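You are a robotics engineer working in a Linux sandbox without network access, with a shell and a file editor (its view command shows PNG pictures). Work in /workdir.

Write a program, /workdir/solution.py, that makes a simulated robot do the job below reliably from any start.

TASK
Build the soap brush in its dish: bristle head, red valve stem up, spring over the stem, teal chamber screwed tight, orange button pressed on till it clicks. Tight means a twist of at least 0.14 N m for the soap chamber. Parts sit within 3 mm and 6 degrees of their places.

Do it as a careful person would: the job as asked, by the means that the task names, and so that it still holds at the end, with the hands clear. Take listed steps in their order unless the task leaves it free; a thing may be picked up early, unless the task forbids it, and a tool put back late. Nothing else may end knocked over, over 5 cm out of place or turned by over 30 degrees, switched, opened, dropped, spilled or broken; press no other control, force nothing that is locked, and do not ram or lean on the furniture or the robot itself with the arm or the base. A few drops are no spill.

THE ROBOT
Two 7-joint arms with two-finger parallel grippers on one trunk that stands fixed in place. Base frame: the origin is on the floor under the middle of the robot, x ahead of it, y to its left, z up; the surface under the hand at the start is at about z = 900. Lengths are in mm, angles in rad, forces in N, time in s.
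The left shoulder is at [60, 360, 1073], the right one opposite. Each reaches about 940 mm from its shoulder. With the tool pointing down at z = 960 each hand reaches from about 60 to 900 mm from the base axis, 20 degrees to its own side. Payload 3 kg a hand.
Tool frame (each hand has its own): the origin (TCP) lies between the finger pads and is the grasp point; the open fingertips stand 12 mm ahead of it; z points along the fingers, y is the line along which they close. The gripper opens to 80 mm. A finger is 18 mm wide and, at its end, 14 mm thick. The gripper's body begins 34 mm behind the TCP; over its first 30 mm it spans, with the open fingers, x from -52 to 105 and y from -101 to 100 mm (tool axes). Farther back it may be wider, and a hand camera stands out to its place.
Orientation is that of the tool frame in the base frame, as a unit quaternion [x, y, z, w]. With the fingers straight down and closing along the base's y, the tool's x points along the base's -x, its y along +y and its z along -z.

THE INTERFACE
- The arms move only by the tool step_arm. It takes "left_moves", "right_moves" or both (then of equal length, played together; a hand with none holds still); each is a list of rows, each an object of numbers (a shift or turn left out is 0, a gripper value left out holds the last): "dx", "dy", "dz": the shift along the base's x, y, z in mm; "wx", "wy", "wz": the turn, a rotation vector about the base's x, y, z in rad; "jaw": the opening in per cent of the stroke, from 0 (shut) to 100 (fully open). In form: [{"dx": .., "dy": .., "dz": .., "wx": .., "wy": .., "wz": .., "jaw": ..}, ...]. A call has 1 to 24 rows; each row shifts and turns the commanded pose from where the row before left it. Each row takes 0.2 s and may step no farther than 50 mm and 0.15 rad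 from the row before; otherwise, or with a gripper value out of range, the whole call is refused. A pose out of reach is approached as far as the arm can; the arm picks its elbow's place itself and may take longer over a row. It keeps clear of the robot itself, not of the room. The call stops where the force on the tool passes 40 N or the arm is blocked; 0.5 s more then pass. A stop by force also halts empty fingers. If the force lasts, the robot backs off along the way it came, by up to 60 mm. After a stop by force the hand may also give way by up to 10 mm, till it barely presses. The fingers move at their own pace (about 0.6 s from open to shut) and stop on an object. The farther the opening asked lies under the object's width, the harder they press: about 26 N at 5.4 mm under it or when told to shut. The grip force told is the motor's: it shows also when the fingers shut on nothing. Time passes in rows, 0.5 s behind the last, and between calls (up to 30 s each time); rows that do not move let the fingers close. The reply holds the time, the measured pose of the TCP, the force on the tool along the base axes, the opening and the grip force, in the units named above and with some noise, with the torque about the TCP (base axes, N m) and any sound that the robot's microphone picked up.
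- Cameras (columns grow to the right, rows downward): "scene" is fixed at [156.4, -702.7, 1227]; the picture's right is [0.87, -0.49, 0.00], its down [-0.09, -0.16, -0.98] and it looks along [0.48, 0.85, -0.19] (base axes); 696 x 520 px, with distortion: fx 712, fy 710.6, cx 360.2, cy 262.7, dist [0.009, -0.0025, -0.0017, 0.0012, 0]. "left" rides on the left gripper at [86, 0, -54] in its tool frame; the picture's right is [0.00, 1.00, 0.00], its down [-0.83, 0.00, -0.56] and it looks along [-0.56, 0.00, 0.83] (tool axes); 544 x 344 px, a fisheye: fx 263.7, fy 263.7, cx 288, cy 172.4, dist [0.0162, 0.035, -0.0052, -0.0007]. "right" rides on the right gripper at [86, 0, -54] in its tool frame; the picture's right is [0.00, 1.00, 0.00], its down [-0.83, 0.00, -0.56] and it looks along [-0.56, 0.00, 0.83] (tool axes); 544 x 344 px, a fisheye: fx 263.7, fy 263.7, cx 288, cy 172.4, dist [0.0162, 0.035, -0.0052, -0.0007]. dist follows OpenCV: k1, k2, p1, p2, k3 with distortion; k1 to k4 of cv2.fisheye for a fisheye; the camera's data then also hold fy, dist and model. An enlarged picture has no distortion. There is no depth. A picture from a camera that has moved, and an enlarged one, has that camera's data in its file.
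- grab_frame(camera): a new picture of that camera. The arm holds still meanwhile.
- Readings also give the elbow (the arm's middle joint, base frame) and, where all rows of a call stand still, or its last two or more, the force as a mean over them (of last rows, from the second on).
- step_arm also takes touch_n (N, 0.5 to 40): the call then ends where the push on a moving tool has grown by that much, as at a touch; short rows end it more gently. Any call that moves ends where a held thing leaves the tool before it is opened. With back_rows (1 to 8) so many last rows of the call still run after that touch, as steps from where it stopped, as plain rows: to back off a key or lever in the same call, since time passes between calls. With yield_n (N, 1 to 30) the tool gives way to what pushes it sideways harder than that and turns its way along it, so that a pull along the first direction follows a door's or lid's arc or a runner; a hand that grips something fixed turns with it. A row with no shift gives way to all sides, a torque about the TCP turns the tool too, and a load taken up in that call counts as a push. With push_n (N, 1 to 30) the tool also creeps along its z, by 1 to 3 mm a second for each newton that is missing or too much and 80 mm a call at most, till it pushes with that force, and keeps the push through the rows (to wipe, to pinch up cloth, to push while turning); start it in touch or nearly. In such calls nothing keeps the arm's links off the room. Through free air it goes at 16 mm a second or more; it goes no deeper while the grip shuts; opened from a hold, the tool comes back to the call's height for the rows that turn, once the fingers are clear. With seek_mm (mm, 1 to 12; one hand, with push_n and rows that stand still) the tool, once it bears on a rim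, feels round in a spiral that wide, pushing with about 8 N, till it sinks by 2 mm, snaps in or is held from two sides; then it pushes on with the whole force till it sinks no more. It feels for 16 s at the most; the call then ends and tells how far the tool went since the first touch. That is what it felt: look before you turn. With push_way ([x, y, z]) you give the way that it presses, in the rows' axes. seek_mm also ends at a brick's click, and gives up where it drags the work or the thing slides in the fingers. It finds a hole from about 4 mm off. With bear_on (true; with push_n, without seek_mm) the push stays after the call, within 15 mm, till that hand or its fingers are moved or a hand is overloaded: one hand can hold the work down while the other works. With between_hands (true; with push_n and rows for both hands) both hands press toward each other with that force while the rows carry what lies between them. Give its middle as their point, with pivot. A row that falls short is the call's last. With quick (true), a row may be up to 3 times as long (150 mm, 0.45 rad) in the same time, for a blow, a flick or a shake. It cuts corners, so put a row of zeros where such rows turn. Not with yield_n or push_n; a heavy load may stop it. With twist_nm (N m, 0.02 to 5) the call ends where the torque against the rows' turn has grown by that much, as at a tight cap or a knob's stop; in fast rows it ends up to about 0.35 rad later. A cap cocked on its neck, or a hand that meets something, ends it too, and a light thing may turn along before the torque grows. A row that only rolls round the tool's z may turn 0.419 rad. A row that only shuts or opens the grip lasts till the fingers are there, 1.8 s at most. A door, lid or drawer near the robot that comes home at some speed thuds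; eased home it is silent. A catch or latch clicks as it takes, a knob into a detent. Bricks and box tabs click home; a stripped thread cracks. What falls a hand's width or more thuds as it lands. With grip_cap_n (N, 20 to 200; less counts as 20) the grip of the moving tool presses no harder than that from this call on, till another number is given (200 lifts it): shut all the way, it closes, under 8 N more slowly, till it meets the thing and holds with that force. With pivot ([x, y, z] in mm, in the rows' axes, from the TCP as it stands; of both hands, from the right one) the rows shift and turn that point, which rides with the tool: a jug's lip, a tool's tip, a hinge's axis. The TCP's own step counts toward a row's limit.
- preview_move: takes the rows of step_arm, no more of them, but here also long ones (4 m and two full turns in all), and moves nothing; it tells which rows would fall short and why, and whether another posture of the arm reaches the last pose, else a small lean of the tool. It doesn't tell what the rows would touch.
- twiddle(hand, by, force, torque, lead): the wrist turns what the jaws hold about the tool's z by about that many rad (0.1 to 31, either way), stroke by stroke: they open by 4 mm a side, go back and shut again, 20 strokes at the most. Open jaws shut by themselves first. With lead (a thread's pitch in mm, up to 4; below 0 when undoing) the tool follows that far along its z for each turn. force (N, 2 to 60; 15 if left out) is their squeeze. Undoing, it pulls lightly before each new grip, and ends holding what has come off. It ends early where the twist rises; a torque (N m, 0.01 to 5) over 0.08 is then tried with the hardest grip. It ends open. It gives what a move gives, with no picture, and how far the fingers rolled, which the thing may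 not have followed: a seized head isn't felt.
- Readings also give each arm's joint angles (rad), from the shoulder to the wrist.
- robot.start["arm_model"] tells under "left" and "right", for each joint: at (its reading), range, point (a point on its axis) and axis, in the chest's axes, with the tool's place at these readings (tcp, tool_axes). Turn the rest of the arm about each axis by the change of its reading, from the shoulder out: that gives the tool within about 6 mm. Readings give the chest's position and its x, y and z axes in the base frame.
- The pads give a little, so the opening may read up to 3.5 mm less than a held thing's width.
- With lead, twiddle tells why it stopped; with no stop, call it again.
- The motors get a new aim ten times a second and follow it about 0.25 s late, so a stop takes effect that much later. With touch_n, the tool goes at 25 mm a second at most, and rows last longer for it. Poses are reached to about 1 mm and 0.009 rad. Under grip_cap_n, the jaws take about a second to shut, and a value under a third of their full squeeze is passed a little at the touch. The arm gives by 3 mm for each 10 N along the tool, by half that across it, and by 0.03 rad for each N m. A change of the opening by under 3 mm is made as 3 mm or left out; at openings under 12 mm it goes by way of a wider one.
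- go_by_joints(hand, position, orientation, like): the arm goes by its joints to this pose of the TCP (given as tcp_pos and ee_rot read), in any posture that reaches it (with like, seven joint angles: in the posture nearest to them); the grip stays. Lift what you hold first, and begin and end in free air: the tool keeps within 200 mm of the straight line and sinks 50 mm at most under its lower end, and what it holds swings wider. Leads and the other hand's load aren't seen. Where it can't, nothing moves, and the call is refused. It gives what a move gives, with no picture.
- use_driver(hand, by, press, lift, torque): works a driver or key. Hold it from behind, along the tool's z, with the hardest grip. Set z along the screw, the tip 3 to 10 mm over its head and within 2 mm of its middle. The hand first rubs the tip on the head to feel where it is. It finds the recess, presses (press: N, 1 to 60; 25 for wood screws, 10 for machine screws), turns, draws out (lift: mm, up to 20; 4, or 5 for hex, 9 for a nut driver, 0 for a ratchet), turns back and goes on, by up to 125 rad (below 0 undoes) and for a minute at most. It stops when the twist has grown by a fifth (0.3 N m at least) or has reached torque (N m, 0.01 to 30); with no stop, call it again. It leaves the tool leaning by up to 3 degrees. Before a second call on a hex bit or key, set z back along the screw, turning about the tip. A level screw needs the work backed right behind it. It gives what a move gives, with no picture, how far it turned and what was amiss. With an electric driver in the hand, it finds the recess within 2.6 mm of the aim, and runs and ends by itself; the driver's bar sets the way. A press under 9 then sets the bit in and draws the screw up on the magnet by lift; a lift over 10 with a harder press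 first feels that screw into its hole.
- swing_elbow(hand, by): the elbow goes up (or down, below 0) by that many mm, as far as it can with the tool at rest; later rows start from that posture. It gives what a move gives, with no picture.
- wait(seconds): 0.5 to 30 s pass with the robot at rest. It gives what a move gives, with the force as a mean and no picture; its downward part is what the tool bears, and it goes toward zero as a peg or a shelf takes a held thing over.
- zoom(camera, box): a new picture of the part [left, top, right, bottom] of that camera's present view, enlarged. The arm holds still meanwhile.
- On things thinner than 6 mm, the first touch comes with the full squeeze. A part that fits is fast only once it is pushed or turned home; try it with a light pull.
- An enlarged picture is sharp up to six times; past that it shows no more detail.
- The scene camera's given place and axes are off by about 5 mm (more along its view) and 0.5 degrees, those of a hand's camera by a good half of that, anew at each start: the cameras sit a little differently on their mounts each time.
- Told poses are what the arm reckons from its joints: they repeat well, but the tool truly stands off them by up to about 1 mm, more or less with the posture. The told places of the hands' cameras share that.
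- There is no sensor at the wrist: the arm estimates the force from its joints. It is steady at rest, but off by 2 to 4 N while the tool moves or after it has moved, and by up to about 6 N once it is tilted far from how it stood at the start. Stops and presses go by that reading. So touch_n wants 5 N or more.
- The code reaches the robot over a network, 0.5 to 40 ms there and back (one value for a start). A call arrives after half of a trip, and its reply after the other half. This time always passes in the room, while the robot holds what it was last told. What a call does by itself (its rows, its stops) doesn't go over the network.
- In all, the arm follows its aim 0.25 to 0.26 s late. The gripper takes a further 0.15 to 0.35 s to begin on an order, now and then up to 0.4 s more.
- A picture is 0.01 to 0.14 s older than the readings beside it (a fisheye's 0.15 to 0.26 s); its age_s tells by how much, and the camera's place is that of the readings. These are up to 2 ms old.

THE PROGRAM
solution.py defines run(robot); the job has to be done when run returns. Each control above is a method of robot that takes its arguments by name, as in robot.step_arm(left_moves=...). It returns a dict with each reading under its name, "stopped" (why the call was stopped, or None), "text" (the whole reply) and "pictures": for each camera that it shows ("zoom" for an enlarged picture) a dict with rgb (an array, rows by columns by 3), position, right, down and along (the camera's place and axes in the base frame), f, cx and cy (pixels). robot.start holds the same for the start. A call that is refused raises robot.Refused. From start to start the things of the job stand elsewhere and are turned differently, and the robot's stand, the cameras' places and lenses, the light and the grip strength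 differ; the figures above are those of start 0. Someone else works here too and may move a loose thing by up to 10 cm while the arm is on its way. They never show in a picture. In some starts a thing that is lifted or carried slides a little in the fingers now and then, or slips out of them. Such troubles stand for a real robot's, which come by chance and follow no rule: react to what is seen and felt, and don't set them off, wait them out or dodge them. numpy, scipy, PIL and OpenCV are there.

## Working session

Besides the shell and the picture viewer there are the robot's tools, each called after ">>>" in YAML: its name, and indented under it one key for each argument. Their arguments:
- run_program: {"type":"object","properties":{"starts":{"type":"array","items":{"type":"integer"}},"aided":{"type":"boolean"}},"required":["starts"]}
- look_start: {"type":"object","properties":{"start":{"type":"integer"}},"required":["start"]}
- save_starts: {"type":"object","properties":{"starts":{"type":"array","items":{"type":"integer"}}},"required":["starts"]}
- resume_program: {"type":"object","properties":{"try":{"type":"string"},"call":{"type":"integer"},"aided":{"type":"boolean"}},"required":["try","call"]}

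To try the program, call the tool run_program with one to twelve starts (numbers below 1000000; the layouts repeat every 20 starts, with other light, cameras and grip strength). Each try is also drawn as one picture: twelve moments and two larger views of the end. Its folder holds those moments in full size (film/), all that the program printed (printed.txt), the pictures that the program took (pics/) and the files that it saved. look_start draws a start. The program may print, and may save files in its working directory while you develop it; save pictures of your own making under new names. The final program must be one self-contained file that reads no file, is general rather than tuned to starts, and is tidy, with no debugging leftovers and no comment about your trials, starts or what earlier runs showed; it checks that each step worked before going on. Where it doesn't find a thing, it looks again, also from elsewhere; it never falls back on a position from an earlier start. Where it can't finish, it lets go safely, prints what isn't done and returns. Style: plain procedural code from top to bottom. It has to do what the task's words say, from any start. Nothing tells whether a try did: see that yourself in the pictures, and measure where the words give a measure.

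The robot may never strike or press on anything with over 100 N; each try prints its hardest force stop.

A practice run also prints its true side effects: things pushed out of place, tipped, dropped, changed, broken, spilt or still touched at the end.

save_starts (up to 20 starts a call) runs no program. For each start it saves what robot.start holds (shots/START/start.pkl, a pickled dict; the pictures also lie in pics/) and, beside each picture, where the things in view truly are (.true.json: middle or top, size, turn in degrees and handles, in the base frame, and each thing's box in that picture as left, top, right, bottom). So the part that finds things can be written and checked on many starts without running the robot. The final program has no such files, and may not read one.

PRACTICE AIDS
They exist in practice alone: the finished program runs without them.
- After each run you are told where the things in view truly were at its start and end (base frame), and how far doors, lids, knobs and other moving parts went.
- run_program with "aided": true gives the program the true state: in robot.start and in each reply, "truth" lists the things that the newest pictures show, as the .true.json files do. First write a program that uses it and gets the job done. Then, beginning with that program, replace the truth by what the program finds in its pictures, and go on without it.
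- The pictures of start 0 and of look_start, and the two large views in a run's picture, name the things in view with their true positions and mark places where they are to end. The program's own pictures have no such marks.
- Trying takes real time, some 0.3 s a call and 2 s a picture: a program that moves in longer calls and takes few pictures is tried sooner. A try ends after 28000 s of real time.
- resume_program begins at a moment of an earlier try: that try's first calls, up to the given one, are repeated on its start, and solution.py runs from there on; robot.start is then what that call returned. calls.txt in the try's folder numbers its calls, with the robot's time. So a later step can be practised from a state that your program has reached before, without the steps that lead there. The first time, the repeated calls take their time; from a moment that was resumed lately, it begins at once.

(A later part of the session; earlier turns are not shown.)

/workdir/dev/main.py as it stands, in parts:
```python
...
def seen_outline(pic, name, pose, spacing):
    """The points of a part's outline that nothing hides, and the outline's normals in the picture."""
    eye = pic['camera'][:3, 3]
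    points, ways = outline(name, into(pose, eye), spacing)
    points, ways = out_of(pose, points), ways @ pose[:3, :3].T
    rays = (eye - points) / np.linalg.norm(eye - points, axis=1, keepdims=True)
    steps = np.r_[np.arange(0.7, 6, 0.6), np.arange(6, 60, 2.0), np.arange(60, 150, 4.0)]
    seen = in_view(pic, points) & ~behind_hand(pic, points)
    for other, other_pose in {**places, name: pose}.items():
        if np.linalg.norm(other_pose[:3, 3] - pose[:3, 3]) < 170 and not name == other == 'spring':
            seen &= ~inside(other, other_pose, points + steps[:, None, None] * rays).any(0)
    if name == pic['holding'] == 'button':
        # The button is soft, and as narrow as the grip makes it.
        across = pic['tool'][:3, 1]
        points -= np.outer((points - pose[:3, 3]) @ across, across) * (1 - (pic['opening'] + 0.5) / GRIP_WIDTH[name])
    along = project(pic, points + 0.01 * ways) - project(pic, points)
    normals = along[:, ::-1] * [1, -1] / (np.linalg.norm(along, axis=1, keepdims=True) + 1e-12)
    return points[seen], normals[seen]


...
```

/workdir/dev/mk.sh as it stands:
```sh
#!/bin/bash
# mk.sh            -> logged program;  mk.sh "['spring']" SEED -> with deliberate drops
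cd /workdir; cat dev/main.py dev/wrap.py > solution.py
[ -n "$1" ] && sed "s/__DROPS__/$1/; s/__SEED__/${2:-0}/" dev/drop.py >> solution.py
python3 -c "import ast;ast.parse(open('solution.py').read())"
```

```bash
cd /workdir && sed -n 420,820p dev/main.py
```

```text
    x, y, z = pic['tool'][:3, :3].T
    sinking = guess[:3, 2] if abs(guess[:3, 2] @ z) > 0.7 else z
    pose, _ = slide(pic, name, spins(name, guess), grid((0.7, 0.35), (1.4, 0.35)) @ [y, sinking], 2.0)
    pose, quality = refine(pic, name, pose, [0.5 * y, 0.5 * sinking])
    if quality > 0.65 and np.linalg.norm((pose - guess)[:3, 3]) < 1.3:
        return pose, quality
    fits, usual = [(pose, quality)], len(seen_outline(pic, name, guess, 1.0)[0]) + 1
    for swing in np.radians(np.arange(-28, 29, 4)):
        pose = nudged(guess, np.r_[-4 * UP, swing * y], into(guess, pic['tool'][:3, 3])[2])
        pose, _ = slide(pic, name, spins(name, pose), grid((9, 0.7), (0.7, 0.7), (12, 0.7)) @ [x, y, z], 3.0)
        pose, quality = refine(pic, name, pose, [x, y, z], [0.01 * x, 0.03 * y])
        shown = min(len(seen_outline(pic, name, pose, 1.0)[0]) / usual, 1)
        fits.append((pose, quality * np.sqrt(shown) - 0.08 - 0.2 * abs(swing)))
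    return best_of(fits)


def rests(name, toppled):
    """The poses in which a part can rest on the counter, with its middle over the origin."""
    turns = [(0, 0)]
    if toppled and name != 'dish':
        turns += [(90, heading) for heading in range(0, 180 if name == 'spring' else 360, 12)]
    if toppled and name == 'head':
        turns += [(129, heading) for heading in range(0, 360, 12)]
    if toppled and name in ('head', 'chamber', 'button'):
        turns += [(180, 0)]
    turns = [Rot.from_euler('yz', turn, degrees=True) for turn in turns]
    return [grounded(name, pose_at(0, turn) @ pose_at(-HEIGHT[name] / 2 * UP)) for turn in turns]


def spot(pic, name, toppled):
    """The likeliest pose of a part that rests on the counter, anywhere in the picture, and its quality."""
    step, colours = max(1.5, RADIUS[name] / 12), {kind: tint(pic, kind) for kind in (name, 'bristles')}
    spots = grid((520, step), (520, step), (0, 1)) + pic['camera'][:3, 3] * [1, 1, 0]
    spots = spots[spots[:, 0] > 180]
    for corner in grid((RADIUS[name], RADIUS[name]), (RADIUS[name], RADIUS[name]), (0, 1))[::2]:
        spots = spots[in_view(pic, spots + 0.7 * corner + (TABLE + 10) * UP)]
    for other, pose in places.items():
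        if other not in built and other != load.get('name'):
            spots = spots[np.hypot(*(spots - out_of(pose, HEIGHT[other] / 2 * UP))[:, :2].T) > RADIUS[other]]
    wrong = [np.hypot(*(spots - place)[:, :2].T) < 15 for other, place in misses if other == name]
    spots = spots[sum(wrong, np.zeros(len(spots))) < 2]
    found = []
    for rest in rests(name, toppled):
        kind = 'bristles' if name == 'head' and tilt_of(rest) > 45 else name
        likely = spots[values_at(pic, colours[kind], spots + out_of(rest, TINT_HEIGHT[kind] * UP)) > 0.5]
        tiles = np.round(likely[:, :2] / 50) @ [1000, 1]
        for tile in np.unique(tiles):
            chosen = likely[tiles == tile]
            found.append(slide(pic, name, [pose_at(chosen.mean(0)) @ rest], chosen - chosen.mean(0), 1.4 * step))
    found.sort(key=lambda fit: -fit[1])
    fits = [((None, 0.0), 0.0)]
    for guess, _ in found[:6 if toppled else 3]:
        pose, quality = fit_resting(pic, name, guess, 3)
        if (in_view(pic, skin(name, pose)) & ~behind_hand(pic, skin(name, pose))).mean() > 0.8:
            # Of two poses that fit alike, the one that explains more edges is the likelier.
            fits.append(((pose, quality), quality * np.sqrt(len(seen_outline(pic, name, pose, 1.0)[0]))))
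    return best_of(fits)[0]


# ---------------------------------------------------------------- moving

def call(name, **arguments):
    """Calls the robot, and keeps track of the readings, of the button's click and of the part that is carried."""
    reply = getattr(now['robot'], name)(**arguments)
    now.update(reply)
    if 'tight' in done and 'snap' in str(reply.get('heard')):
        done.add('clicked')
    if load:
        places[load['name']] = tool_pose(load['hand']) @ load['held']
        if now[load['hand'] + '_opening'] < 3 or 'left the tool' in str(reply.get('stopped')):
            dropped = load['name']
            load.clear()
            forget(dropped)
            raise Trouble(f'the {dropped} slipped out of the fingers')
    return reply


def tool_pose(hand):
    return pose_at(now[hand + '_tcp_pos'], Rot.from_quat(now[hand + '_ee_rot']))


def tool_turn(yaw, lean=0.0):
    """Fingers down, the camera looking along yaw, and the fingers leaning that way by lean."""
    return Rot.from_euler('ZY', [yaw, -lean]) * Rot.from_quat([0, 1, 0, 0])


def shoulder(hand):
    return np.array([60.0, 360.0 * SIDE[hand], 1073.0])


def bearing(hand, place):
    x, y, _ = place - shoulder(hand)
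    return np.arctan2(y, x)


def middle_yaw(hand, place):
    """The yaw at which the last joint is in the middle of its range."""
    return bearing(hand, place) - SIDE[hand] * np.pi / 4


def yaw_of(hand, tool):
    middle = middle_yaw(hand, tool[:3, 3])
    return middle + wrapped(np.arctan2(-tool[0, 1], tool[1, 1]) - middle)


def stretch(hand, tool):
    """The distance from shoulder to wrist at this pose of the tool; the straight arm spans 719."""
    flange = tool[:3, 3] - 207 * tool[:3, 2] - shoulder(hand)
    along = flange @ tool[:3, 2]
    return np.hypot(along, np.linalg.norm(flange - along * tool[:3, 2]) - 88)


def play(hand, rows, **options):
    """Plays the rows; returns why they were stopped, or None."""
    try:
        for first in range(0, len(rows), 24):
            stopped = call('step_arm', **{hand + '_moves': rows[first:first + 24]}, **options)['stopped']
            if stopped:
                break
    finally:
        aim[hand] = tool_pose(hand)
    return stopped


def move(hand, goal, step=30.0, touch=None):
    """Moves the tool straight to the goal. With touch, it may end at a touch and tells whether it did."""
    start = aim[hand]
    yaws = yaw_of(hand, start), yaw_of(hand, goal)
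    leans = [Rot.from_euler('z', -yaw) * turn_of(pose) for yaw, pose in zip(yaws, (start, goal))]
    lean, shift = (leans[1] * leans[0].inv()).as_rotvec(), goal[:3, 3] - start[:3, 3]
    count = int(max(np.linalg.norm(shift) / step, np.hypot(yaws[1] - yaws[0], np.linalg.norm(lean)) / 0.14)) + 1
    turns = [Rot.from_euler('z', yaws[0] + t * (yaws[1] - yaws[0])) * Rot.from_rotvec(t * lean) * leans[0]
             for t in np.linspace(0, 1, count + 1)]
    rows = [dict(zip(('dx', 'dy', 'dz', 'wx', 'wy', 'wz'), np.r_[shift / count, (b * a.inv()).as_rotvec()].tolist()))
            for a, b in zip(turns, turns[1:])]
    stopped = play(hand, rows, touch_n=touch) if touch else play(hand, rows + [{}, {}])
    if touch and stopped and 'as was asked' in stopped:
        return True
    short = goal[:3, 3] - aim[hand][:3, 3]
    if stopped or np.linalg.norm(short) > 6:
        raise Trouble(f'the {hand} hand did not get there ({stopped or "out of reach"})')
    aim[hand] = pose_at(-short / 2) @ goal
    return False


def set_jaw(hand, opening):
    if abs(now[hand + '_opening'] - opening) > 3:
        call('step_arm', **{hand + '_moves': [dict(jaw=opening / 0.8)]})


def clear_level(hand, tool):
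    """The height at which the tool, so turned, takes itself and its load over the tops of all parts."""
    points = [fingertips(80), underside()]
    if load.get('hand') == hand:
        points.append(skin(load['name'], load['held']))
    top = top_of(built) if built else TABLE
    return max(top, TABLE + HEIGHT['chamber']) + 14 - (np.vstack(points) @ tool[2, :3]).min()


def lift_clear(hand):
    level = clear_level(hand, aim[hand])
    if aim[hand][2, 3] < level - 2:
        move(hand, raised(aim[hand], level))


def travel(hand, goal):
    """Goes to the goal, or as low over it as clears the tops of all parts, with the other hand out of the way."""
    other = 'left' if hand == 'right' else 'right'
    park = pose_at([380, 440 * SIDE[other], 1220], tool_turn(0))
    if apart(aim[other], park) > 20:
        lift_clear(other)
        move(other, park, step=45)
    level = max(clear_level(hand, aim[hand]), clear_level(hand, goal))
    if aim[hand][2, 3] < level - 2:
        move(hand, raised(aim[hand], level))
    if (turn_of(aim[hand]).inv() * turn_of(goal)).magnitude() > 0.6:
        # A hand that leans far cannot be swung about freely, so it goes upright in between.
        for end in [pose for pose in (aim[hand], goal) if tilt_of(pose) < 135]:
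            move(hand, pose_at([*end[:2, 3], level], tool_turn(yaw_of(hand, end))))
    move(hand, raised(goal, max(goal[2, 3], level)))


def snap(hand, points, margin):
    """An enlarged picture of these points and of a margin round them, from the hand's fisheye camera."""
    lens = now['robot'].start['pictures'][hand]
    x, y, z = into(tool_pose(hand) @ MOUNT, np.vstack([points + margin * way for way in [*np.eye(3), *-np.eye(3)]])).T
    off_axis = np.hypot(x, y) + 1e-9
    angle = np.minimum(np.arctan2(off_axis, z), 1.3)
    bent = angle * np.polyval([*lens['dist'][::-1], 1], angle ** 2)
    pixels = np.c_[x, y] * (lens['f'] * bent / off_axis)[:, None] + [lens['cx'], lens['cy']]
    size = np.array(lens['rgb'].shape[1::-1])
    half = int(np.clip(np.ptp(pixels, axis=0).max() / 2, 55, 125))
    middle = np.clip((pixels.min(0) + pixels.max(0)) / 2, half, size - half).astype(int)
    reply = call('zoom', camera=hand, box=np.r_[middle - half, middle + half].tolist())
    return read_picture(reply['pictures']['zoom'], hand)


# ---------------------------------------------------------------- finding

def handiest(place, height):
    """The hand at work, unless the other one reaches over that place much better."""
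    over = raised(pose_at(place, tool_turn(0)), height)
    return load.get('hand') or min(SIDE, key=lambda h: max(stretch(h, over), 660) + 20 * (aim[h][2, 3] > 1200))


def lookout(hand, place, swing, height, back=0.0):
    """A pose in reach from which the hand's camera looks at the place; swing turns it off the arm's direction."""
    yaw = bearing(hand, place) + SIDE[hand] * swing
    tool = raised(pose_at(place - back * np.array([np.cos(yaw), np.sin(yaw), 0]), tool_turn(yaw)), height)
    while stretch(hand, tool) > 700:
        toward = (shoulder(hand) - tool[:3, 3]) * [1, 1, 0]
        tool = pose_at(5 * toward / np.linalg.norm(toward)) @ tool
    return tool


def note_place(name, pose, pic):
    """Keeps a part's new pose; if the dish has been moved, whatever is built in it has gone along."""
    if name == 'dish' and built and apart(pose, places['head']) > 9:
        shift = (pose - places['head'])[:3, 3] * [1, 1, 0]
        places.update({other: pose_at(shift) @ places[other] for other in built})
    places[name], views[name] = pose, pic
    missing.pop(name, None)


def forget(name):
    missing[name] = out_of(places.pop(name), HEIGHT[name] / 2 * UP) * [1, 1, 0] + TABLE * UP


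def miss(name):
    """Forgets a loose part's place and notes it, so that a thing which only looks like the part is passed over."""
    if name not in built:
        forget(name)
        misses.append((name, missing[name]))


def work_area():
    return raised(np.mean([*places.values(), *vacated], axis=0), TABLE)


def patches(hand, around):
    """Enlarged pictures of the counter that together fill the camera's view, beginning around this place."""
    camera = tool_pose(hand) @ MOUNT
    rays = (turn_of(camera) * Rot.from_rotvec(grid((0.36, 0.36), (0.72, 0.36), (0, 1)))).apply(UP)
    middles = camera[:3, 3] + rays * (TABLE - camera[2, 3]) / rays[:, 2:]
    for middle in sorted(middles, key=lambda middle: np.linalg.norm(middle - around)):
        if np.linalg.norm(middle - around) < 450:
            yield snap(hand, middle[None], 0.36 * np.linalg.norm(middle - camera[:3, 3]))


def note_sighting(name, sightings):
    pose, _, pic = best_of(sightings)
    note_place(name, grounded(name, pose) if bottom_of(name, pose) < TABLE + 3 + pic['slack'] else pose, pic)


def search():
    """Searches the counter from several sides, till each missing part is seen beyond doubt or from two of them."""
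    around, sightings = np.mean(list(missing.values()), axis=0), {name: [] for name in missing}
    hand = handiest(around, TABLE + 100)
    set_jaw(hand, 80)
    for sweep, swing in enumerate((0, -1.5, 1.1, -0.3, -2.7)):
        if places and (sweep > 2 or any(name not in views for name in missing)):
            around = work_area()[:3, 3]
        travel(hand, lookout(hand, around, swing, TABLE + 240, back=110 * max(np.cos(swing), 0)))
        for pic in patches(hand, around):
            for name in list(missing):
                pose, quality = spot(pic, name, toppled=name in views or sweep > 2)
                if quality > 0.55:
                    alike = [seen for seen in sightings[name]
                             if apart(seen[0], pose) < 15 and apart(seen[2]['camera'], pic['camera']) > 30]
                    sightings[name].append((pose, quality, pic))
                    if quality > SURE or alike:
                        note_sighting(name, alike + [(pose, quality, pic)])
            if not missing:
                return
    for name in [name for name in missing if sightings[name]]:
        note_sighting(name, sightings[name])
    if missing:
        misses.clear()
        raise Trouble('cannot see the ' + ', '.join(missing))


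def look_at(hand, name, rise=0.0):
    """Measures a resting part from where the hand is."""
    pic = snap(hand, skin(name, places[name]), 24 if name not in built else 12)
    pose, quality = fit_resting(pic, name, places[name], 15, rise)
    if quality < FAIR:
        miss(name)
        barred.append((name, yaw_of(hand, aim[hand])))
        raise Trouble(f'the {name} is not where it was seen')
    note_place(name, pose, pic)


def calibrate(hand):
    """Finds the camera's true place on the hand: seen from all sides, the dish has to stay where it is."""
    if hand in offsets:
        return
    rows, seen = [], []
    for swing in (0.7, -0.7, -2.0):
        travel(hand, lookout(hand, places['dish'][:3, 3], swing, max(TABLE + 100, top_of(['dish'] + built) + 30)))
        look_at(hand, 'dish')
        rows.append(np.c_[np.eye(3)[:, :2], -views['dish']['tool'][:3, :3]])
        seen.append(places['dish'][:3, 3] - TABLE * UP)
        places['dish'] = raised(places['dish'], TABLE)
    rows, seen = np.vstack(rows), np.concatenate(seen)
    answer = np.linalg.lstsq(rows, seen, rcond=None)[0]
    if abs(rows @ answer - seen).max() > 1.0:
        raise Trouble('the dish moved while it was being measured')
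    offsets[hand] = answer[2:]
    places['dish'] = pose_at([*answer[:2], TABLE])


def go_over_brush():
    """Brings a hand over the dish, to look at the brush or to work on it; gives that hand."""
    place = places['dish'][:3, 3]
    hand = handiest(place, TABLE + 110)
    calibrate(hand)
    goal = lookout(hand, place, 0, max(TABLE + 100, top_of(['dish'] + built) + 28))
    if np.linalg.norm((goal - aim[hand])[:3, 3]) > 15 or tilt_of(aim[hand]) < 170:
        travel(hand, goal)
    return hand


def seat_of(name):
    return pose_at([*places[BASE[name]][:2, 3], TABLE + SEAT[name]])


def examine(hand, name):
    """Looks whether the part is seated in the brush, and if not, whether it sits askew there or is gone."""
    seat = seat_of(name)
    pic = snap(hand, skin(name, seat), 14)
    pose, quality = fit_askew(pic, name, places[name] if name in built else seat)
    if quality > FAIR:
        note_place(name, pose, pic)
        play_room = 7 if name == 'head' else 3
        if tilt_of(pose) < 5 and apart(pose, seat) < play_room and pose[2, 3] < seat[2, 3] + 3:
            if name not in built:
                built.append(name)
            return True
    while name in built[:-1]:
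        forget(built.pop())
    if name in built:
        built.pop()
    if quality <= FAIR and name in places:
        forget(name)
    return False


def review():
    """Goes over what has been built, and looks whether a part that is missing has fallen into its place."""
    hand = go_over_brush()
    look_at(hand, 'dish')
    for name in BASE:
        hidden = name in ('valve', 'spring') and 'chamber' in built
        if not hidden and not (name in built + list(missing) and examine(hand, name)):
            break


# ---------------------------------------------------------------- handling

def clutter(name, tool):
    """How much of the counter under the lowest parts of the hand looks bright, as things lying there do."""
    pic, share = views[name], 0.0
    if 'bright' not in pic:
        green = cv2.medianBlur(pic['rgb'][..., 1], 9)
        pic['bright'] = cv2.dilate((green > 1.3 * np.percentile(green, 30) + 30).astype(np.uint8), None)
    for points in (fingertips(OPENING[name] + 6), underside()):
        points = out_of(tool, points)
        points = points[points[:, 2] < TABLE + 22] * [1, 1, 0]
        if len(points):
            share += np.mean([values_at(pic, pic['bright'], points + (TABLE + z) * UP) for z in (4, 18)])
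    return share


def strain(hand, tool, opening, beside):
    """How ill a pose suits the arm and the parts around it, other than those it works beside; 100 won't do."""
    others = [skin(other, pose) for other, pose in places.items() if other not in beside and apart(pose, tool) < 330]
    gap = hand_gap(tool, opening, np.vstack(others)) if others else np.inf
    low = out_of(tool, underside())[:, 2].min() - TABLE
    far = max(stretch(hand, tool), stretch(hand, pose_at(50 * UP) @ tool))
    yaw = yaw_of(hand, tool)
    cost = 100 * (far > 708 or gap < 2 or low < 6 or abs(yaw - middle_yaw(hand, tool[:3, 3])) > 2.7)
    cost += max(far - 670, 0) / 8 + max(14 - gap, 0) + 0.6 * max(26 - low, 0)
    cost += sum(5 * np.cos(yaw - bad) ** 2 for other, bad in barred if other == beside[0])
    if tilt_of(tool) > 135:
        return cost + abs(yaw - bearing(hand, tool[:3, 3]))
    # A hand that leans far is best held with its wrist to one side and toward the robot, and well off the counter.
    pointing = abs(wrapped(np.arctan2(tool[1, 2], tool[0, 2]) - bearing(hand, tool[:3, 3])))
    return cost + 8 * abs(pointing - 1.1) + 100 * (pointing < 0.5 or tilt_of(tool) < 95)


def yaws_for(hand, place):
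    return middle_yaw(hand, place) + np.radians(np.arange(-150, 151, 15))


def lean_for(held):
    """The tool's lean at which the held part is upright."""
    return np.arctan2(-held[0, 2], -held[2, 2])


def seated_tool(name, held, yaw):
    tool = pose_at(0, tool_turn(yaw, lean_for(held)))
```

```bash
cd /workdir && sed -n 820,1181p dev/main.py
```

```text
    tool = pose_at(0, tool_turn(yaw, lean_for(held)))
    return pose_at((seat_of(name) - tool @ held)[:3, 3]) @ tool


def plan_release(hand, name, held):
    """The yaw that suits best for putting the held part in, and its cost."""
    beside = [BASE[name], name, 'dish'] + built
    costs = {yaw: strain(hand, seated_tool(name, held, yaw), OPENING[name], beside)
             for yaw in yaws_for(hand, places['dish'][:3, 3])}
    return min(costs.items(), key=lambda plan: plan[1])


def drawn_back(name, pose, tool):
    """The tool drawn back till its fingertips clear what the part rests on, and its body clears the part."""
    too_low = bottom_of(name, pose) + 1.2 - out_of(tool, fingertips(0))[:, 2].min()
    too_deep = -30 - into(tool, skin(name, pose))[:, 2].min()
    return pose_at(-max(-too_low / tool[2, 2], too_deep, 0) * tool[:3, 2]) @ tool


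def grasp_tool(name, pose, yaw, lean):
    """The tool's pose for taking a part; a tilted part is taken across its axis."""
    if np.hypot(*pose[:2, 2]) > 0.15:
        yaw += wrapped(2 * (np.arctan2(pose[1, 2], pose[0, 2]) - yaw)) / 2
    height = min(GRIP_HEIGHT[name], HEIGHT[name] - 10) if lying(pose) else GRIP_HEIGHT[name]
    return drawn_back(name, pose, pose_at(out_of(pose, height * UP), tool_turn(yaw, lean)))


def plan_fetch(name, opening):
    """The hand and tool pose that suit best for gripping a part by any free sides, leaning so as to right it later."""
    pose, plans = places[name], []
    for lean in np.radians([0, 17, -17, 30, -30, -45, -60]):
        for hand in SIDE:
            for yaw in yaws_for(hand, pose[:3, 3]):
                tool = drawn_back(name, pose, pose_at(out_of(pose, HEIGHT[name] / 2 * UP), tool_turn(yaw, lean)))
                held = np.linalg.inv(tool) @ pose
                cost = 40 * abs(lean_for(held)) + 40 * abs(held[1, 2]) + 3 * (hand not in offsets)
                effort = strain(hand, tool, opening, [name])
                if effort < 100:
                    plans.append((cost + effort + 15 * clutter(name, tool), hand, tool))
    if not plans:
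        miss(name)
        raise Trouble(f'no hand can get at the {name}')
    return min(plans, key=lambda plan: plan[0])[1:]


def plan_lay_down(hand, name, opening):
    """Where to let go of the held part: upright or else level, low over the counter, and easy to take again."""
    plans, middle = [], work_area()
    for free in vacated or [places[name]]:
        for lean in np.radians([35, 30, 22, 15, 8, 0, -8, -15, -22, -30, -38, -45, -52, -60, -68, -75]):
            for yaw in yaws_for(hand, free[:3, 3]):
                tool = pose_at(free[:3, 3], tool_turn(yaw, lean))
                tool = pose_at((TABLE - bottom_of(name, tool @ load['held'])) * UP) @ tool
                fall = max(TABLE + 9 - out_of(tool, underside())[:, 2].min(), 0)
                tool = pose_at(fall * UP) @ tool
                pose = grounded(name, tool @ load['held'])
                again = grasp_tool(name, pose, np.arctan2(-pose[1, 2], -pose[0, 2]), 0.25 * lying(pose))
                tilt = tilt_of(pose)
                cost = 0.6 * tilt if tilt < 35 else 45 + min(1.5 * abs(tilt - 90), 50)
                cost += strain(hand, tool, opening, [name]) + 0.02 * fall ** 2 + 0.08 * apart(free, middle)
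                plans.append((cost + min(strain(other, again, OPENING[name], [name]) for other in SIDE), tool))
    return min(plans, key=lambda plan: plan[0])[1]


def fetch(name):
    """Moves a part that cannot be put in as it lies: into the open, and turned as far toward upright as can be."""
    opening = min(np.hypot(HEIGHT[name], 2 * RADIUS[name]) + 10, 80)
    hand, _ = plan_fetch(name, opening)
    calibrate(hand)
    swing = (0, -1.4, 0.9)[sum(other == name for other, _ in barred) % 3]
    travel(hand, lookout(hand, places[name][:3, 3], swing, TABLE + 110))
    look_at(hand, name)
    hand, tool = plan_fetch(name, opening)
    travel(hand, tool)
    set_jaw(hand, opening)
    take(hand, name, tool, excess=opening)
    load.update(hand=hand, name=name, held=np.linalg.inv(tool_pose(hand)) @ places[name])
    load['rest'] = plan_lay_down(hand, name, opening)
    raise Trouble(f'the {name} has to be laid down anew')


def plan_grasp(name):
    """The hand, yaw and lean that suit best both for taking the part and for putting it in."""
    poses = [places[name]]
    if name == 'spring' and lying(places[name]):
        poses.append(places[name] @ pose_at(HEIGHT[name] * UP, Rot.from_euler('y', np.pi)))
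    beside = [name] + (['dish'] + built) * int(apart(places[name], places['dish']) < 20)
    plans, releases = [], {}
    for hand in SIDE:
        for lean in np.radians([0, 6, -6, 12, -12, 17, -17, 22, -22, 30, -30]):
            for pose in poses:
                for yaw in yaws_for(hand, pose[:3, 3])[::5 if lying(pose) else 1]:
                    tool = grasp_tool(name, pose, yaw, lean)
                    held = np.linalg.inv(tool) @ pose
                    key = hand, round(lean_for(held), 1)
                    if key not in releases:
                        releases[key] = plan_release(hand, name, held)[1] + 25 * abs(lean_for(held))
                    cost = releases[key] + 3 * (hand not in offsets) + 2 * (aim[hand][2, 3] > 1200)
                    if cost < min([plan[0] for plan in plans], default=np.inf):
                        cost += strain(hand, tool, OPENING[name], beside) + 15 * clutter(name, tool)
                        plans.append((cost, hand, yaw, lean, pose))
    cost, hand, yaw, lean, places[name] = min(plans, key=lambda plan: plan[0])
    if cost > 100 or name == 'button' and lying(places[name]):
        fetch(name)
    return hand, yaw, lean


def take(hand, name, tool, excess=2.0):
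    """Lowers the open hand over a part and shuts it; the part may prove wider than usual by excess."""
    if move(hand, tool, step=5, touch=6) and aim[hand][2, 3] > tool[2, 3] + 2:
        barred.append((name, yaw_of(hand, tool)))
        raise Trouble(f'the hand met something beside the {name}')
    set_jaw(hand, 0)
    if not -4.5 < now[hand + '_opening'] - GRIP_WIDTH[name] < excess:
        if now[hand + '_opening'] < 3:
            miss(name)
        raise Trouble(f'the fingers did not close on the {name}')


def pick(name):
    """Takes a part, after a look from the side that suits best."""
    hand, yaw, lean = plan_grasp(name)
    for last_look in (False, False, True):
        calibrate(hand)
        travel(hand, grasp_tool(name, places[name], yaw, lean))
        set_jaw(hand, OPENING[name])
        look_at(hand, name)
        tool = grasp_tool(name, places[name], yaw, lean)
        if last_look or clutter(name, tool) < 0.1:
            break
        plan = plan_grasp(name)
        if plan[0] == hand and np.allclose(plan[1:], (yaw, lean), atol=0.1):
            break
        hand, yaw, lean = plan
    move(hand, raised(tool, clear_level(hand, tool)))
    take(hand, name, tool)
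    held = np.linalg.inv(tool_pose(hand)) @ places[name]
    height = into(held, np.zeros(3))[2] * UP
    held = pose_at(out_of(held, height) * [1, 0, 1], tool_turn(0, lean_for(held)).inv()) @ pose_at(-height)
    load.update(hand=hand, name=name, held=held, rest=tool)
    if tilt_of(places[name]) < 5 and places[name][2, 3] < TABLE + 2:
        vacated.append(places[name])


def let_go(hand, name):
    """Opens the hand and lifts it. The chamber can cling to a finger, and is then wiped off on its seat."""
    load.clear()
    down = aim[hand]
    up = raised(down, max(top_of([name] + built), down[2, 3]) + 28)
    set_jaw(hand, min(max(OPENING[name], now[hand + '_opening'] + 9), 80))
    clinging = pose_at(up[:3, 3] - down[:3, 3]) @ places[name]
    for _ in range(4):
        move(hand, up)
        if name != 'chamber':
            return
        pic = snap(hand, skin(name, clinging), 14)
        if not coloured(pic, name, clinging) or fit_askew(pic, name, clinging)[1] < 0.65:
            return
        move(hand, pose_at(-7 * UP) @ down, step=4, touch=20)
    raise Trouble(f'the {name} clings to a finger')


def hover(tool, base):
    """Where the hand waits before it goes down to this pose: so that its camera sees the base past the held part."""
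    lift = top_of(['dish'] + built) + 22 - bottom_of(load['name'], tool @ load['held'])
    camera = pose_at(lift * UP) @ tool @ MOUNT
    ahead = np.cross(tool[:3, 1], UP)
    sight = out_of(places[base], HEIGHT[base] * UP) - camera[:3, 3]
    held = skin(load['name'], pose_at(lift * UP) @ tool @ load['held']) - camera[:3, 3]
    past_held = np.arctan2(held @ ahead, -held[:, 2]).min() - 0.1 * np.hypot(*tool[:2, 2])
    steepest = min(np.arctan2(camera[:3, 2] @ ahead, -camera[2, 2]) + 0.15, past_held, 1.4)
    return pose_at(lift * UP + max(sight @ ahead + sight[2] * np.tan(steepest), 0) * ahead) @ tool


def put(name):
    """Carries the held part to the brush and lowers it into its seat."""
    hand, base = load['hand'], BASE[name]
    trials = [0, 0, 1.4, -1.4, 2.8, -2.8]
    for _ in range(10):
        yaw, cost = plan_release(hand, name, load['held'])
        if cost > 100 or not trials:
            break
        expected = seated_tool(name, load['held'], yaw)
        travel(hand, hover(expected, base))
        pic = snap(hand, np.vstack([skin(name, places[name]), skin(base, places[base])]), 7)
        pose, quality = fit_held(pic, name, places[name])
        if quality > FAIR:
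            places[name], load['held'] = pose, np.linalg.inv(pic['tool']) @ pose
        pose, quality = fit_near(pic, base, places[base], 12)
        if quality < FAIR:
            barred.append((base, yaw))
            raise Trouble(f'the {base} is not where it was seen')
        note_place(base, pose, pic)
        seat = seated_tool(name, load['held'], yaw)
        if apart(seat, expected) > 6:
            continue
        # The picture tells least along the camera's direction, so further trials spread along it.
        seat = pose_at(trials.pop(0) * np.cross(seat[:3, 1], UP)) @ seat
        if apart(seat, aim[hand]) > 6:
            move(hand, raised(seat, aim[hand][2, 3]))
        move(hand, pose_at((top_of(['dish'] + built) + 10 - TABLE - SEAT[name]) * UP) @ seat)
        move(hand, pose_at(-3 * UP) @ seat, step=3, touch=6)
        if places[name][2, 3] < TABLE + SEAT[name] + 2.5:
            return let_go(hand, name)
    barred.append((base, yaw))
    raise Trouble(f'the {name} does not go in')


def install(name):
    pick(name)
    hand = load['hand']
    put(name)
    if not examine(hand, name):
        raise Trouble(f'the {name} does not sit right')


def grip_chamber(hand, yaw):
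    tool = grasp_tool('chamber', places['chamber'], yaw, 0)
    if 'button' in built:
        tool = pose_at(9 * UP) @ tool
    travel(hand, tool)
    set_jaw(hand, OPENING['chamber'])
    take(hand, 'chamber', tool)


def bracing(hand, axis, force, count):
    """Rows that keep the tool over the axis while its push grows by that force, which bends the arm outward."""
    way = bearing(hand, axis)
    dx, dy = (axis - aim[hand][:3, 3])[:2] - 0.085 * force * np.array([np.cos(way), np.sin(way)])
    return [dict(dx=dx / count, dy=dy / count)] * count


def screw():
    """Screws the chamber down, pressing the head into the dish so that it does not turn along."""
    hand = go_over_brush()
    look_at(hand, 'chamber', rise=4)
    axis, home = places['chamber'][:3, 3], TABLE + SEAT['chamber'] - THREAD_TURNS * THREAD_PITCH
    # It is run a little past the end of its thread under a light push, and then tightened under a firm one.
    turns, stops = min((axis[2] - home) / THREAD_PITCH + 0.15, THREAD_TURNS) + 0.06, 0
    start = middle_yaw(hand, axis) + 2.3
    grip_chamber(hand, start)
    for _ in range(8):
        if turns > 0.05:
            angle = min(4.4, turns * 2 * np.pi)
            play(hand, bracing(hand, axis, 10, 3) + [dict(wz=-angle / 20)] * 20, push_n=10)
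            play(hand, bracing(hand, axis, -10, 5), push_n=1)
            turns -= angle / (2 * np.pi)
        else:
            while stops < 2 and yaw_of(hand, aim[hand]) > start - 3.2:
                play(hand, bracing(hand, axis, 25, 5), push_n=25)
                stopped = play(hand, [dict(wz=-0.05)] * 24, push_n=25, twist_nm=0.22)
                stops = stops + 1 if 'torque grew' in str(stopped) else 0
            play(hand, bracing(hand, axis, 0, 5), push_n=1)
        if stops == 2:
            break
        set_jaw(hand, OPENING['chamber'])
        move(hand, pose_at([*axis[:2], home + turns * THREAD_PITCH + GRIP_HEIGHT['chamber']], tool_turn(start)))
        set_jaw(hand, 0)
    places['chamber'] = raised(places['chamber'], home + turns * THREAD_PITCH)
    let_go(hand, 'chamber')
    look_at(hand, 'chamber', rise=6)
    if stops < 2 or places['chamber'][2, 3] > home + 1.5:
        raise Trouble('the chamber is not tight')
    done.add('tight')


def press():
    """Presses the button home with the shut fingertips."""
    hand = go_over_brush()
    look_at(hand, 'button', rise=4)
    place = out_of(places['button'], (HEIGHT['button'] + 12) * UP)
    tool = pose_at(place, tool_turn(bearing(hand, place)))
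    travel(hand, pose_at(14 * UP) @ tool)
    set_jaw(hand, 0)
    for force in (12, 18, 25):
        move(hand, pose_at(-10 * UP) @ tool, step=1.5, touch=force)
        move(hand, pose_at(14 * UP) @ tool)
        if 'clicked' in done:
            return set_jaw(hand, OPENING['chamber'])
    raise Trouble('the button did not click')


def centre(tolerance):
    """Sets the brush back into the middle of the dish where it has crept away from there."""
    for attempt in range(4):
        hand = go_over_brush()
        look_at(hand, 'dish')
        look_at(hand, 'chamber')
        shift = (places['dish'] - places['chamber'])[:3, 3] * [1, 1, 0]
        if np.linalg.norm(shift) < tolerance + 0.25 * attempt:
            return
        grip_chamber(hand, bearing(hand, places['dish'][:3, 3]))
        goal = pose_at(shift) @ tool_pose(hand)
        move(hand, pose_at(3 * UP) @ aim[hand])
        move(hand, pose_at(3 * UP) @ goal)
        move(hand, pose_at(-4 * UP) @ goal, step=2, touch=6)
        places.update({name: pose_at(shift) @ places[name] for name in built})
        let_go(hand, 'chamber')
    raise Trouble('the brush is off the middle of its dish')


def free_hands():
    """Sets down what is being carried, and lifts the hands clear."""
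    if load:
        hand, name, tool = load['hand'], load['name'], load['rest']
        travel(hand, tool)
        move(hand, pose_at(-1 * UP) @ tool, step=4, touch=6)
        let_go(hand, name)
        forget(name)
    for hand in SIDE:
        aim[hand] = tool_pose(hand)
        if now[hand + '_grip_force'] > 5:
            set_jaw(hand, min(now[hand + '_opening'] + 14, 80))
        lift_clear(hand)


def build():
    """Does all the steps that are still to be done."""
    for name in BASE:
        if missing:
            search()
        if name == 'button' and name not in built:
            if 'tight' not in done:
                screw()
            centre(1.2)
        if name not in built:
            install(name)
    if 'clicked' not in done:
        press()
    centre(1.5)
    if not examine(go_over_brush(), 'button'):
        raise Trouble('the button does not sit right')


def run(robot):
    now.update(robot.start, robot=robot)
    aim.update({hand: tool_pose(hand) for hand in SIDE})
    missing.update(dict.fromkeys(SHAPES, raised((aim['left'] + aim['right']) / 2, TABLE)[:3, 3]))
    troubles = []
    while len(troubles) < 30 and all(troubles.count(trouble) < 6 for trouble in troubles):
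        try:
            if troubles:
                free_hands()
                if 'dish' in places:
                    review()
            build()
            print('The brush is built.')
            break
        except (Trouble, robot.Refused) as trouble:
            troubles.append(str(trouble))
            print(f'Trouble: {trouble}.')
    else:
        undone = [f'{name} not in place' for name in BASE if name not in built]
        undone += ['chamber not tight'] * ('tight' not in done) + ['button not clicked'] * ('clicked' not in done)
        print('Not done: ' + ', '.join(undone or ['brush not checked in the middle of its dish']) + '.')
    try:
        free_hands()
        for hand in SIDE:
            if aim[hand][2, 3] < TABLE + 200:
                move(hand, lookout(hand, aim[hand][:3, 3], 0, TABLE + 250))
    except (Trouble, robot.Refused) as trouble:
        print(f'Not done: the hands are not clear, as {trouble}.')
```

```bash
cd /workdir && cat dev/heldstat.py | head -60; python3 dev/heldstat.py button runs/037_* runs/041_* 2>&1 | tail -30
```

```text
import sys; sys.path.insert(0,'dev')
from rp import *
want=sys.argv[1].split(','); ims=[];lab=[]
for d in sys.argv[2:]:
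    for l in fits(d):
        if l['f']=='fit_held' and l['name'] in want:
            name=l['name']; t=l['truth'].get(NAMES[name]); guess=l['args'][0]
            true=M.into(l['tool'],np.array(t['centre']))
            mid=lambda p:M.into(l['tool'],M.out_of(p,M.HEIGHT[name]/2*M.UP))
            pic=pic_of(l); x,y,z=pic['tool'][:3,:3].T
            sinking = guess[:3, 2] if abs(guess[:3, 2] @ z) > 0.7 else z
            p,_=M.slide(pic,name,M.spins(name,guess),M.grid((0.7, 0.35), (1.4, 0.35)) @ [y, sinking], 2.0); p,q=M.refine(pic,name,p,[0.5*y,0.5*sinking])
            new,qn=M.fit_held(pic,name,guess)
            e=mid(new)-true
            if len(want)==1 or np.linalg.norm(mid(guess)-true)>1.6 or np.linalg.norm(e)>1.6 or np.linalg.norm((new-p)[:3,3])>0.01:
                print(d[5:],l['n'],name,'o%.1f'%l['opening'],'guess err',(mid(guess)-true).round(1),'first q%.2f d%.1f'%(q,np.linalg.norm((p-guess)[:3,3])),'final q%.2f err'%qn,e.round(1),'t%.1f/%s'%(M.tilt_of(new),t['tilt']))
            if np.linalg.norm(e)>1.6: ims+=[draw(pic,name,p),draw(pic,name,new)]; lab+=[d[5:]+' first','final']
if ims: sheet(ims[:8],labels=lab)
037_start40 132 button o37.1 guess err [-0.3 -0.6  0.1] first q0.67 d0.5 final q0.67 err [-0.3 -0.7 -0.4] t0.2/0
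037_start41 141 button o37.1 guess err [-0.8  0.4  0.1] first q0.59 d0.4 final q0.90 err [ 0.7  1.  -0.6] t1.0/0
037_start42 128 button o36.7 guess err [ 0.1 -0.4  0.2] first q0.69 d0.8 final q0.69 err [-0.  -1.1 -0.1] t0.2/1
037_start43 143 button o36.8 guess err [-0.   0.1  0.3] first q0.72 d0.5 final q0.72 err [-0.  -0.1 -0.2] t0.4/0
037_start44 158 button o38.4 guess err [-0.1  0.5 -0.1] first q0.77 d0.3 final q0.77 err [-0.1  0.5 -0.4] t0.4/1
037_start45 128 button o36.8 guess err [-0.1 -0.5 -0.3] first q0.84 d0.5 final q0.84 err [-0.1 -0.1 -0.6] t0.3/0
037_start46 130 button o37.2 guess err [0.1 0.2 0. ] first q0.66 d0.4 final q0.66 err [0.1 0.6 0.2] t0.2/0
037_start47 128 button o37.8 guess err [-0.4  0.6  0.4] first q0.99 d0.7 final q0.99 err [-0.4  0.8 -0.2] t0.4/1
037_start48 119 button o37.6 guess err [0.2 0.  0.5] first q0.66 d0.2 final q0.66 err [ 0.2 -0.   0.2] t0.2/1
037_start49 144 button o38.5 guess err [-1.  -0.4  0.5] first q0.48 d0.3 final q0.69 err [ 0.8  0.  -0.3] t1.1/1
041_start50 139 button o37.0 guess err [-0.9  0.1  0.2] first q0.48 d0.7 final q0.94 err [ 1.5  0.3 -1. ] t1.7/0
041_start50 144 button o38.6 guess err [ 1.1  0.5 -1.1] first q0.90 d0.0 final q0.90 err [ 1.1  0.5 -1. ] t0.4/2
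041_start51 137 button o37.0 guess err [-0.  -0.2  0.4] first q0.66 d0.7 final q0.66 err [-0.  -0.4 -0.3] t0.4/0
041_start52 128 button o36.9 guess err [0.1 0.7 0.6] first q0.72 d0.8 final q0.72 err [ 0.1  0.5 -0.1] t0.1/0
041_start53 128 button o37.1 guess err [-0.6  0.1  0.7] first q0.90 d0.6 final q0.90 err [-0.6  0.1  0. ] t0.2/0
041_start54 143 button o37.2 guess err [ 0.4 -0.1 -0.1] first q0.71 d0.5 final q0.71 err [ 0.4 -0.1 -0.6] t0.0/0
041_start55 126 button o38.4 guess err [-0.   0.   0.4] first q0.67 d0.2 final q0.67 err [-0.  -0.1  0.2] t0.1/0
041_start56 120 button o38.5 guess err [-0.   0.  -0.5] first q0.71 d0.4 final q0.71 err [-0.1 -0.1 -0.9] t0.1/0
041_start57 140 button o36.7 guess err [0.3 0.2 0.5] first q0.86 d1.5 final q0.94 err [ 1.1  0.1 -1.7] t2.2/0
041_start58 140 button o36.5 guess err [-0.6 -1.1  0.4] first q0.58 d0.5 final q0.96 err [ 1.4 -1.1 -1. ] t1.6/0
041_start59 134 button o38.4 guess err [-0.1 -0.5  0.2] first q0.54 d0.4 final q0.60 err [ 1.2 -0.3 -0.5] t1.3/1
```

```bash
cd /workdir && cp dev/main.py dev/main_v5.py && sed -i "s/(pic\['opening'\] + 0.5)/(pic['opening'] + 1.2)/" dev/main.py && python3 dev/heldstat.py button runs/037_* runs/041_* 2>&1 | tail -30
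```

```text
037_start40 132 button o37.1 guess err [-0.3 -0.6  0.1] first q0.83 d0.5 final q0.83 err [-0.3 -0.5 -0.4] t0.2/0
037_start41 141 button o37.1 guess err [-0.8  0.4  0.1] first q0.80 d0.7 final q0.80 err [-0.8  1.   0.4] t0.3/0
037_start42 128 button o36.7 guess err [ 0.1 -0.4  0.2] first q0.86 d1.1 final q0.86 err [-0.  -1.4 -0.1] t0.2/1
037_start43 143 button o36.8 guess err [-0.   0.1  0.3] first q0.89 d0.4 final q0.89 err [-0.  -0.1 -0.1] t0.4/0
037_start44 158 button o38.4 guess err [-0.1  0.5 -0.1] first q0.93 d0.4 final q0.93 err [-0.1  0.7 -0.4] t0.4/1
037_start45 128 button o36.8 guess err [-0.1 -0.5 -0.3] first q1.07 d0.5 final q1.07 err [-0.1 -0.1 -0.6] t0.3/0
037_start46 130 button o37.2 guess err [0.1 0.2 0. ] first q1.00 d0.2 final q1.00 err [0.1 0.2 0.2] t0.2/0
037_start47 128 button o37.8 guess err [-0.4  0.6  0.4] first q1.02 d0.7 final q1.02 err [-0.4  0.9 -0.1] t0.4/1
037_start48 119 button o37.6 guess err [0.2 0.  0.5] first q0.78 d0.2 final q0.78 err [0.2 0.1 0.3] t0.2/1
037_start49 144 button o38.5 guess err [-1.  -0.4  0.5] first q0.65 d0.4 final q0.65 err [-1.  -0.1  0.8] t0.3/1
041_start50 139 button o37.0 guess err [-0.9  0.1  0.2] first q0.56 d0.4 final q0.97 err [ 0.4  0.3 -0.2] t0.4/0
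041_start50 144 button o38.6 guess err [ 1.1  0.5 -1.1] first q0.64 d0.1 final q0.88 err [-0.3  0.4 -0. ] t1.8/2
041_start51 137 button o37.0 guess err [-0.  -0.2  0.4] first q0.78 d0.7 final q0.78 err [-0.  -0.4 -0.3] t0.4/0
041_start52 128 button o36.9 guess err [0.1 0.7 0.6] first q0.77 d0.7 final q0.77 err [ 0.1  0.5 -0. ] t0.1/0
041_start53 128 button o37.1 guess err [-0.6  0.1  0.7] first q1.11 d0.6 final q1.11 err [-0.6  0.1  0.1] t0.2/0
041_start54 143 button o37.2 guess err [ 0.4 -0.1 -0.1] first q0.86 d0.4 final q0.86 err [ 0.4 -0.1 -0.6] t0.0/0
041_start55 126 button o38.4 guess err [-0.   0.   0.4] first q0.89 d0.1 final q0.89 err [-0.   0.   0.2] t0.1/0
041_start56 120 button o38.5 guess err [-0.   0.  -0.5] first q0.79 d0.4 final q0.79 err [-0.1  0.  -0.8] t0.1/0
041_start57 140 button o36.7 guess err [0.3 0.2 0.5] first q0.84 d1.4 final q0.97 err [ 0.   0.1 -0.8] t0.8/0
041_start58 140 button o36.5 guess err [-0.6 -1.1  0.4] first q0.78 d0.1 final q0.78 err [-0.6 -1.1  0.3] t0.2/0
041_start59 134 button o38.4 guess err [-0.1 -0.5  0.2] first q0.63 d0.2 final q0.63 err [-0.1 -0.2  0.3] t0.1/1
```

```bash
cd /workdir && dev/mk.sh
```

```text
(no output)
```

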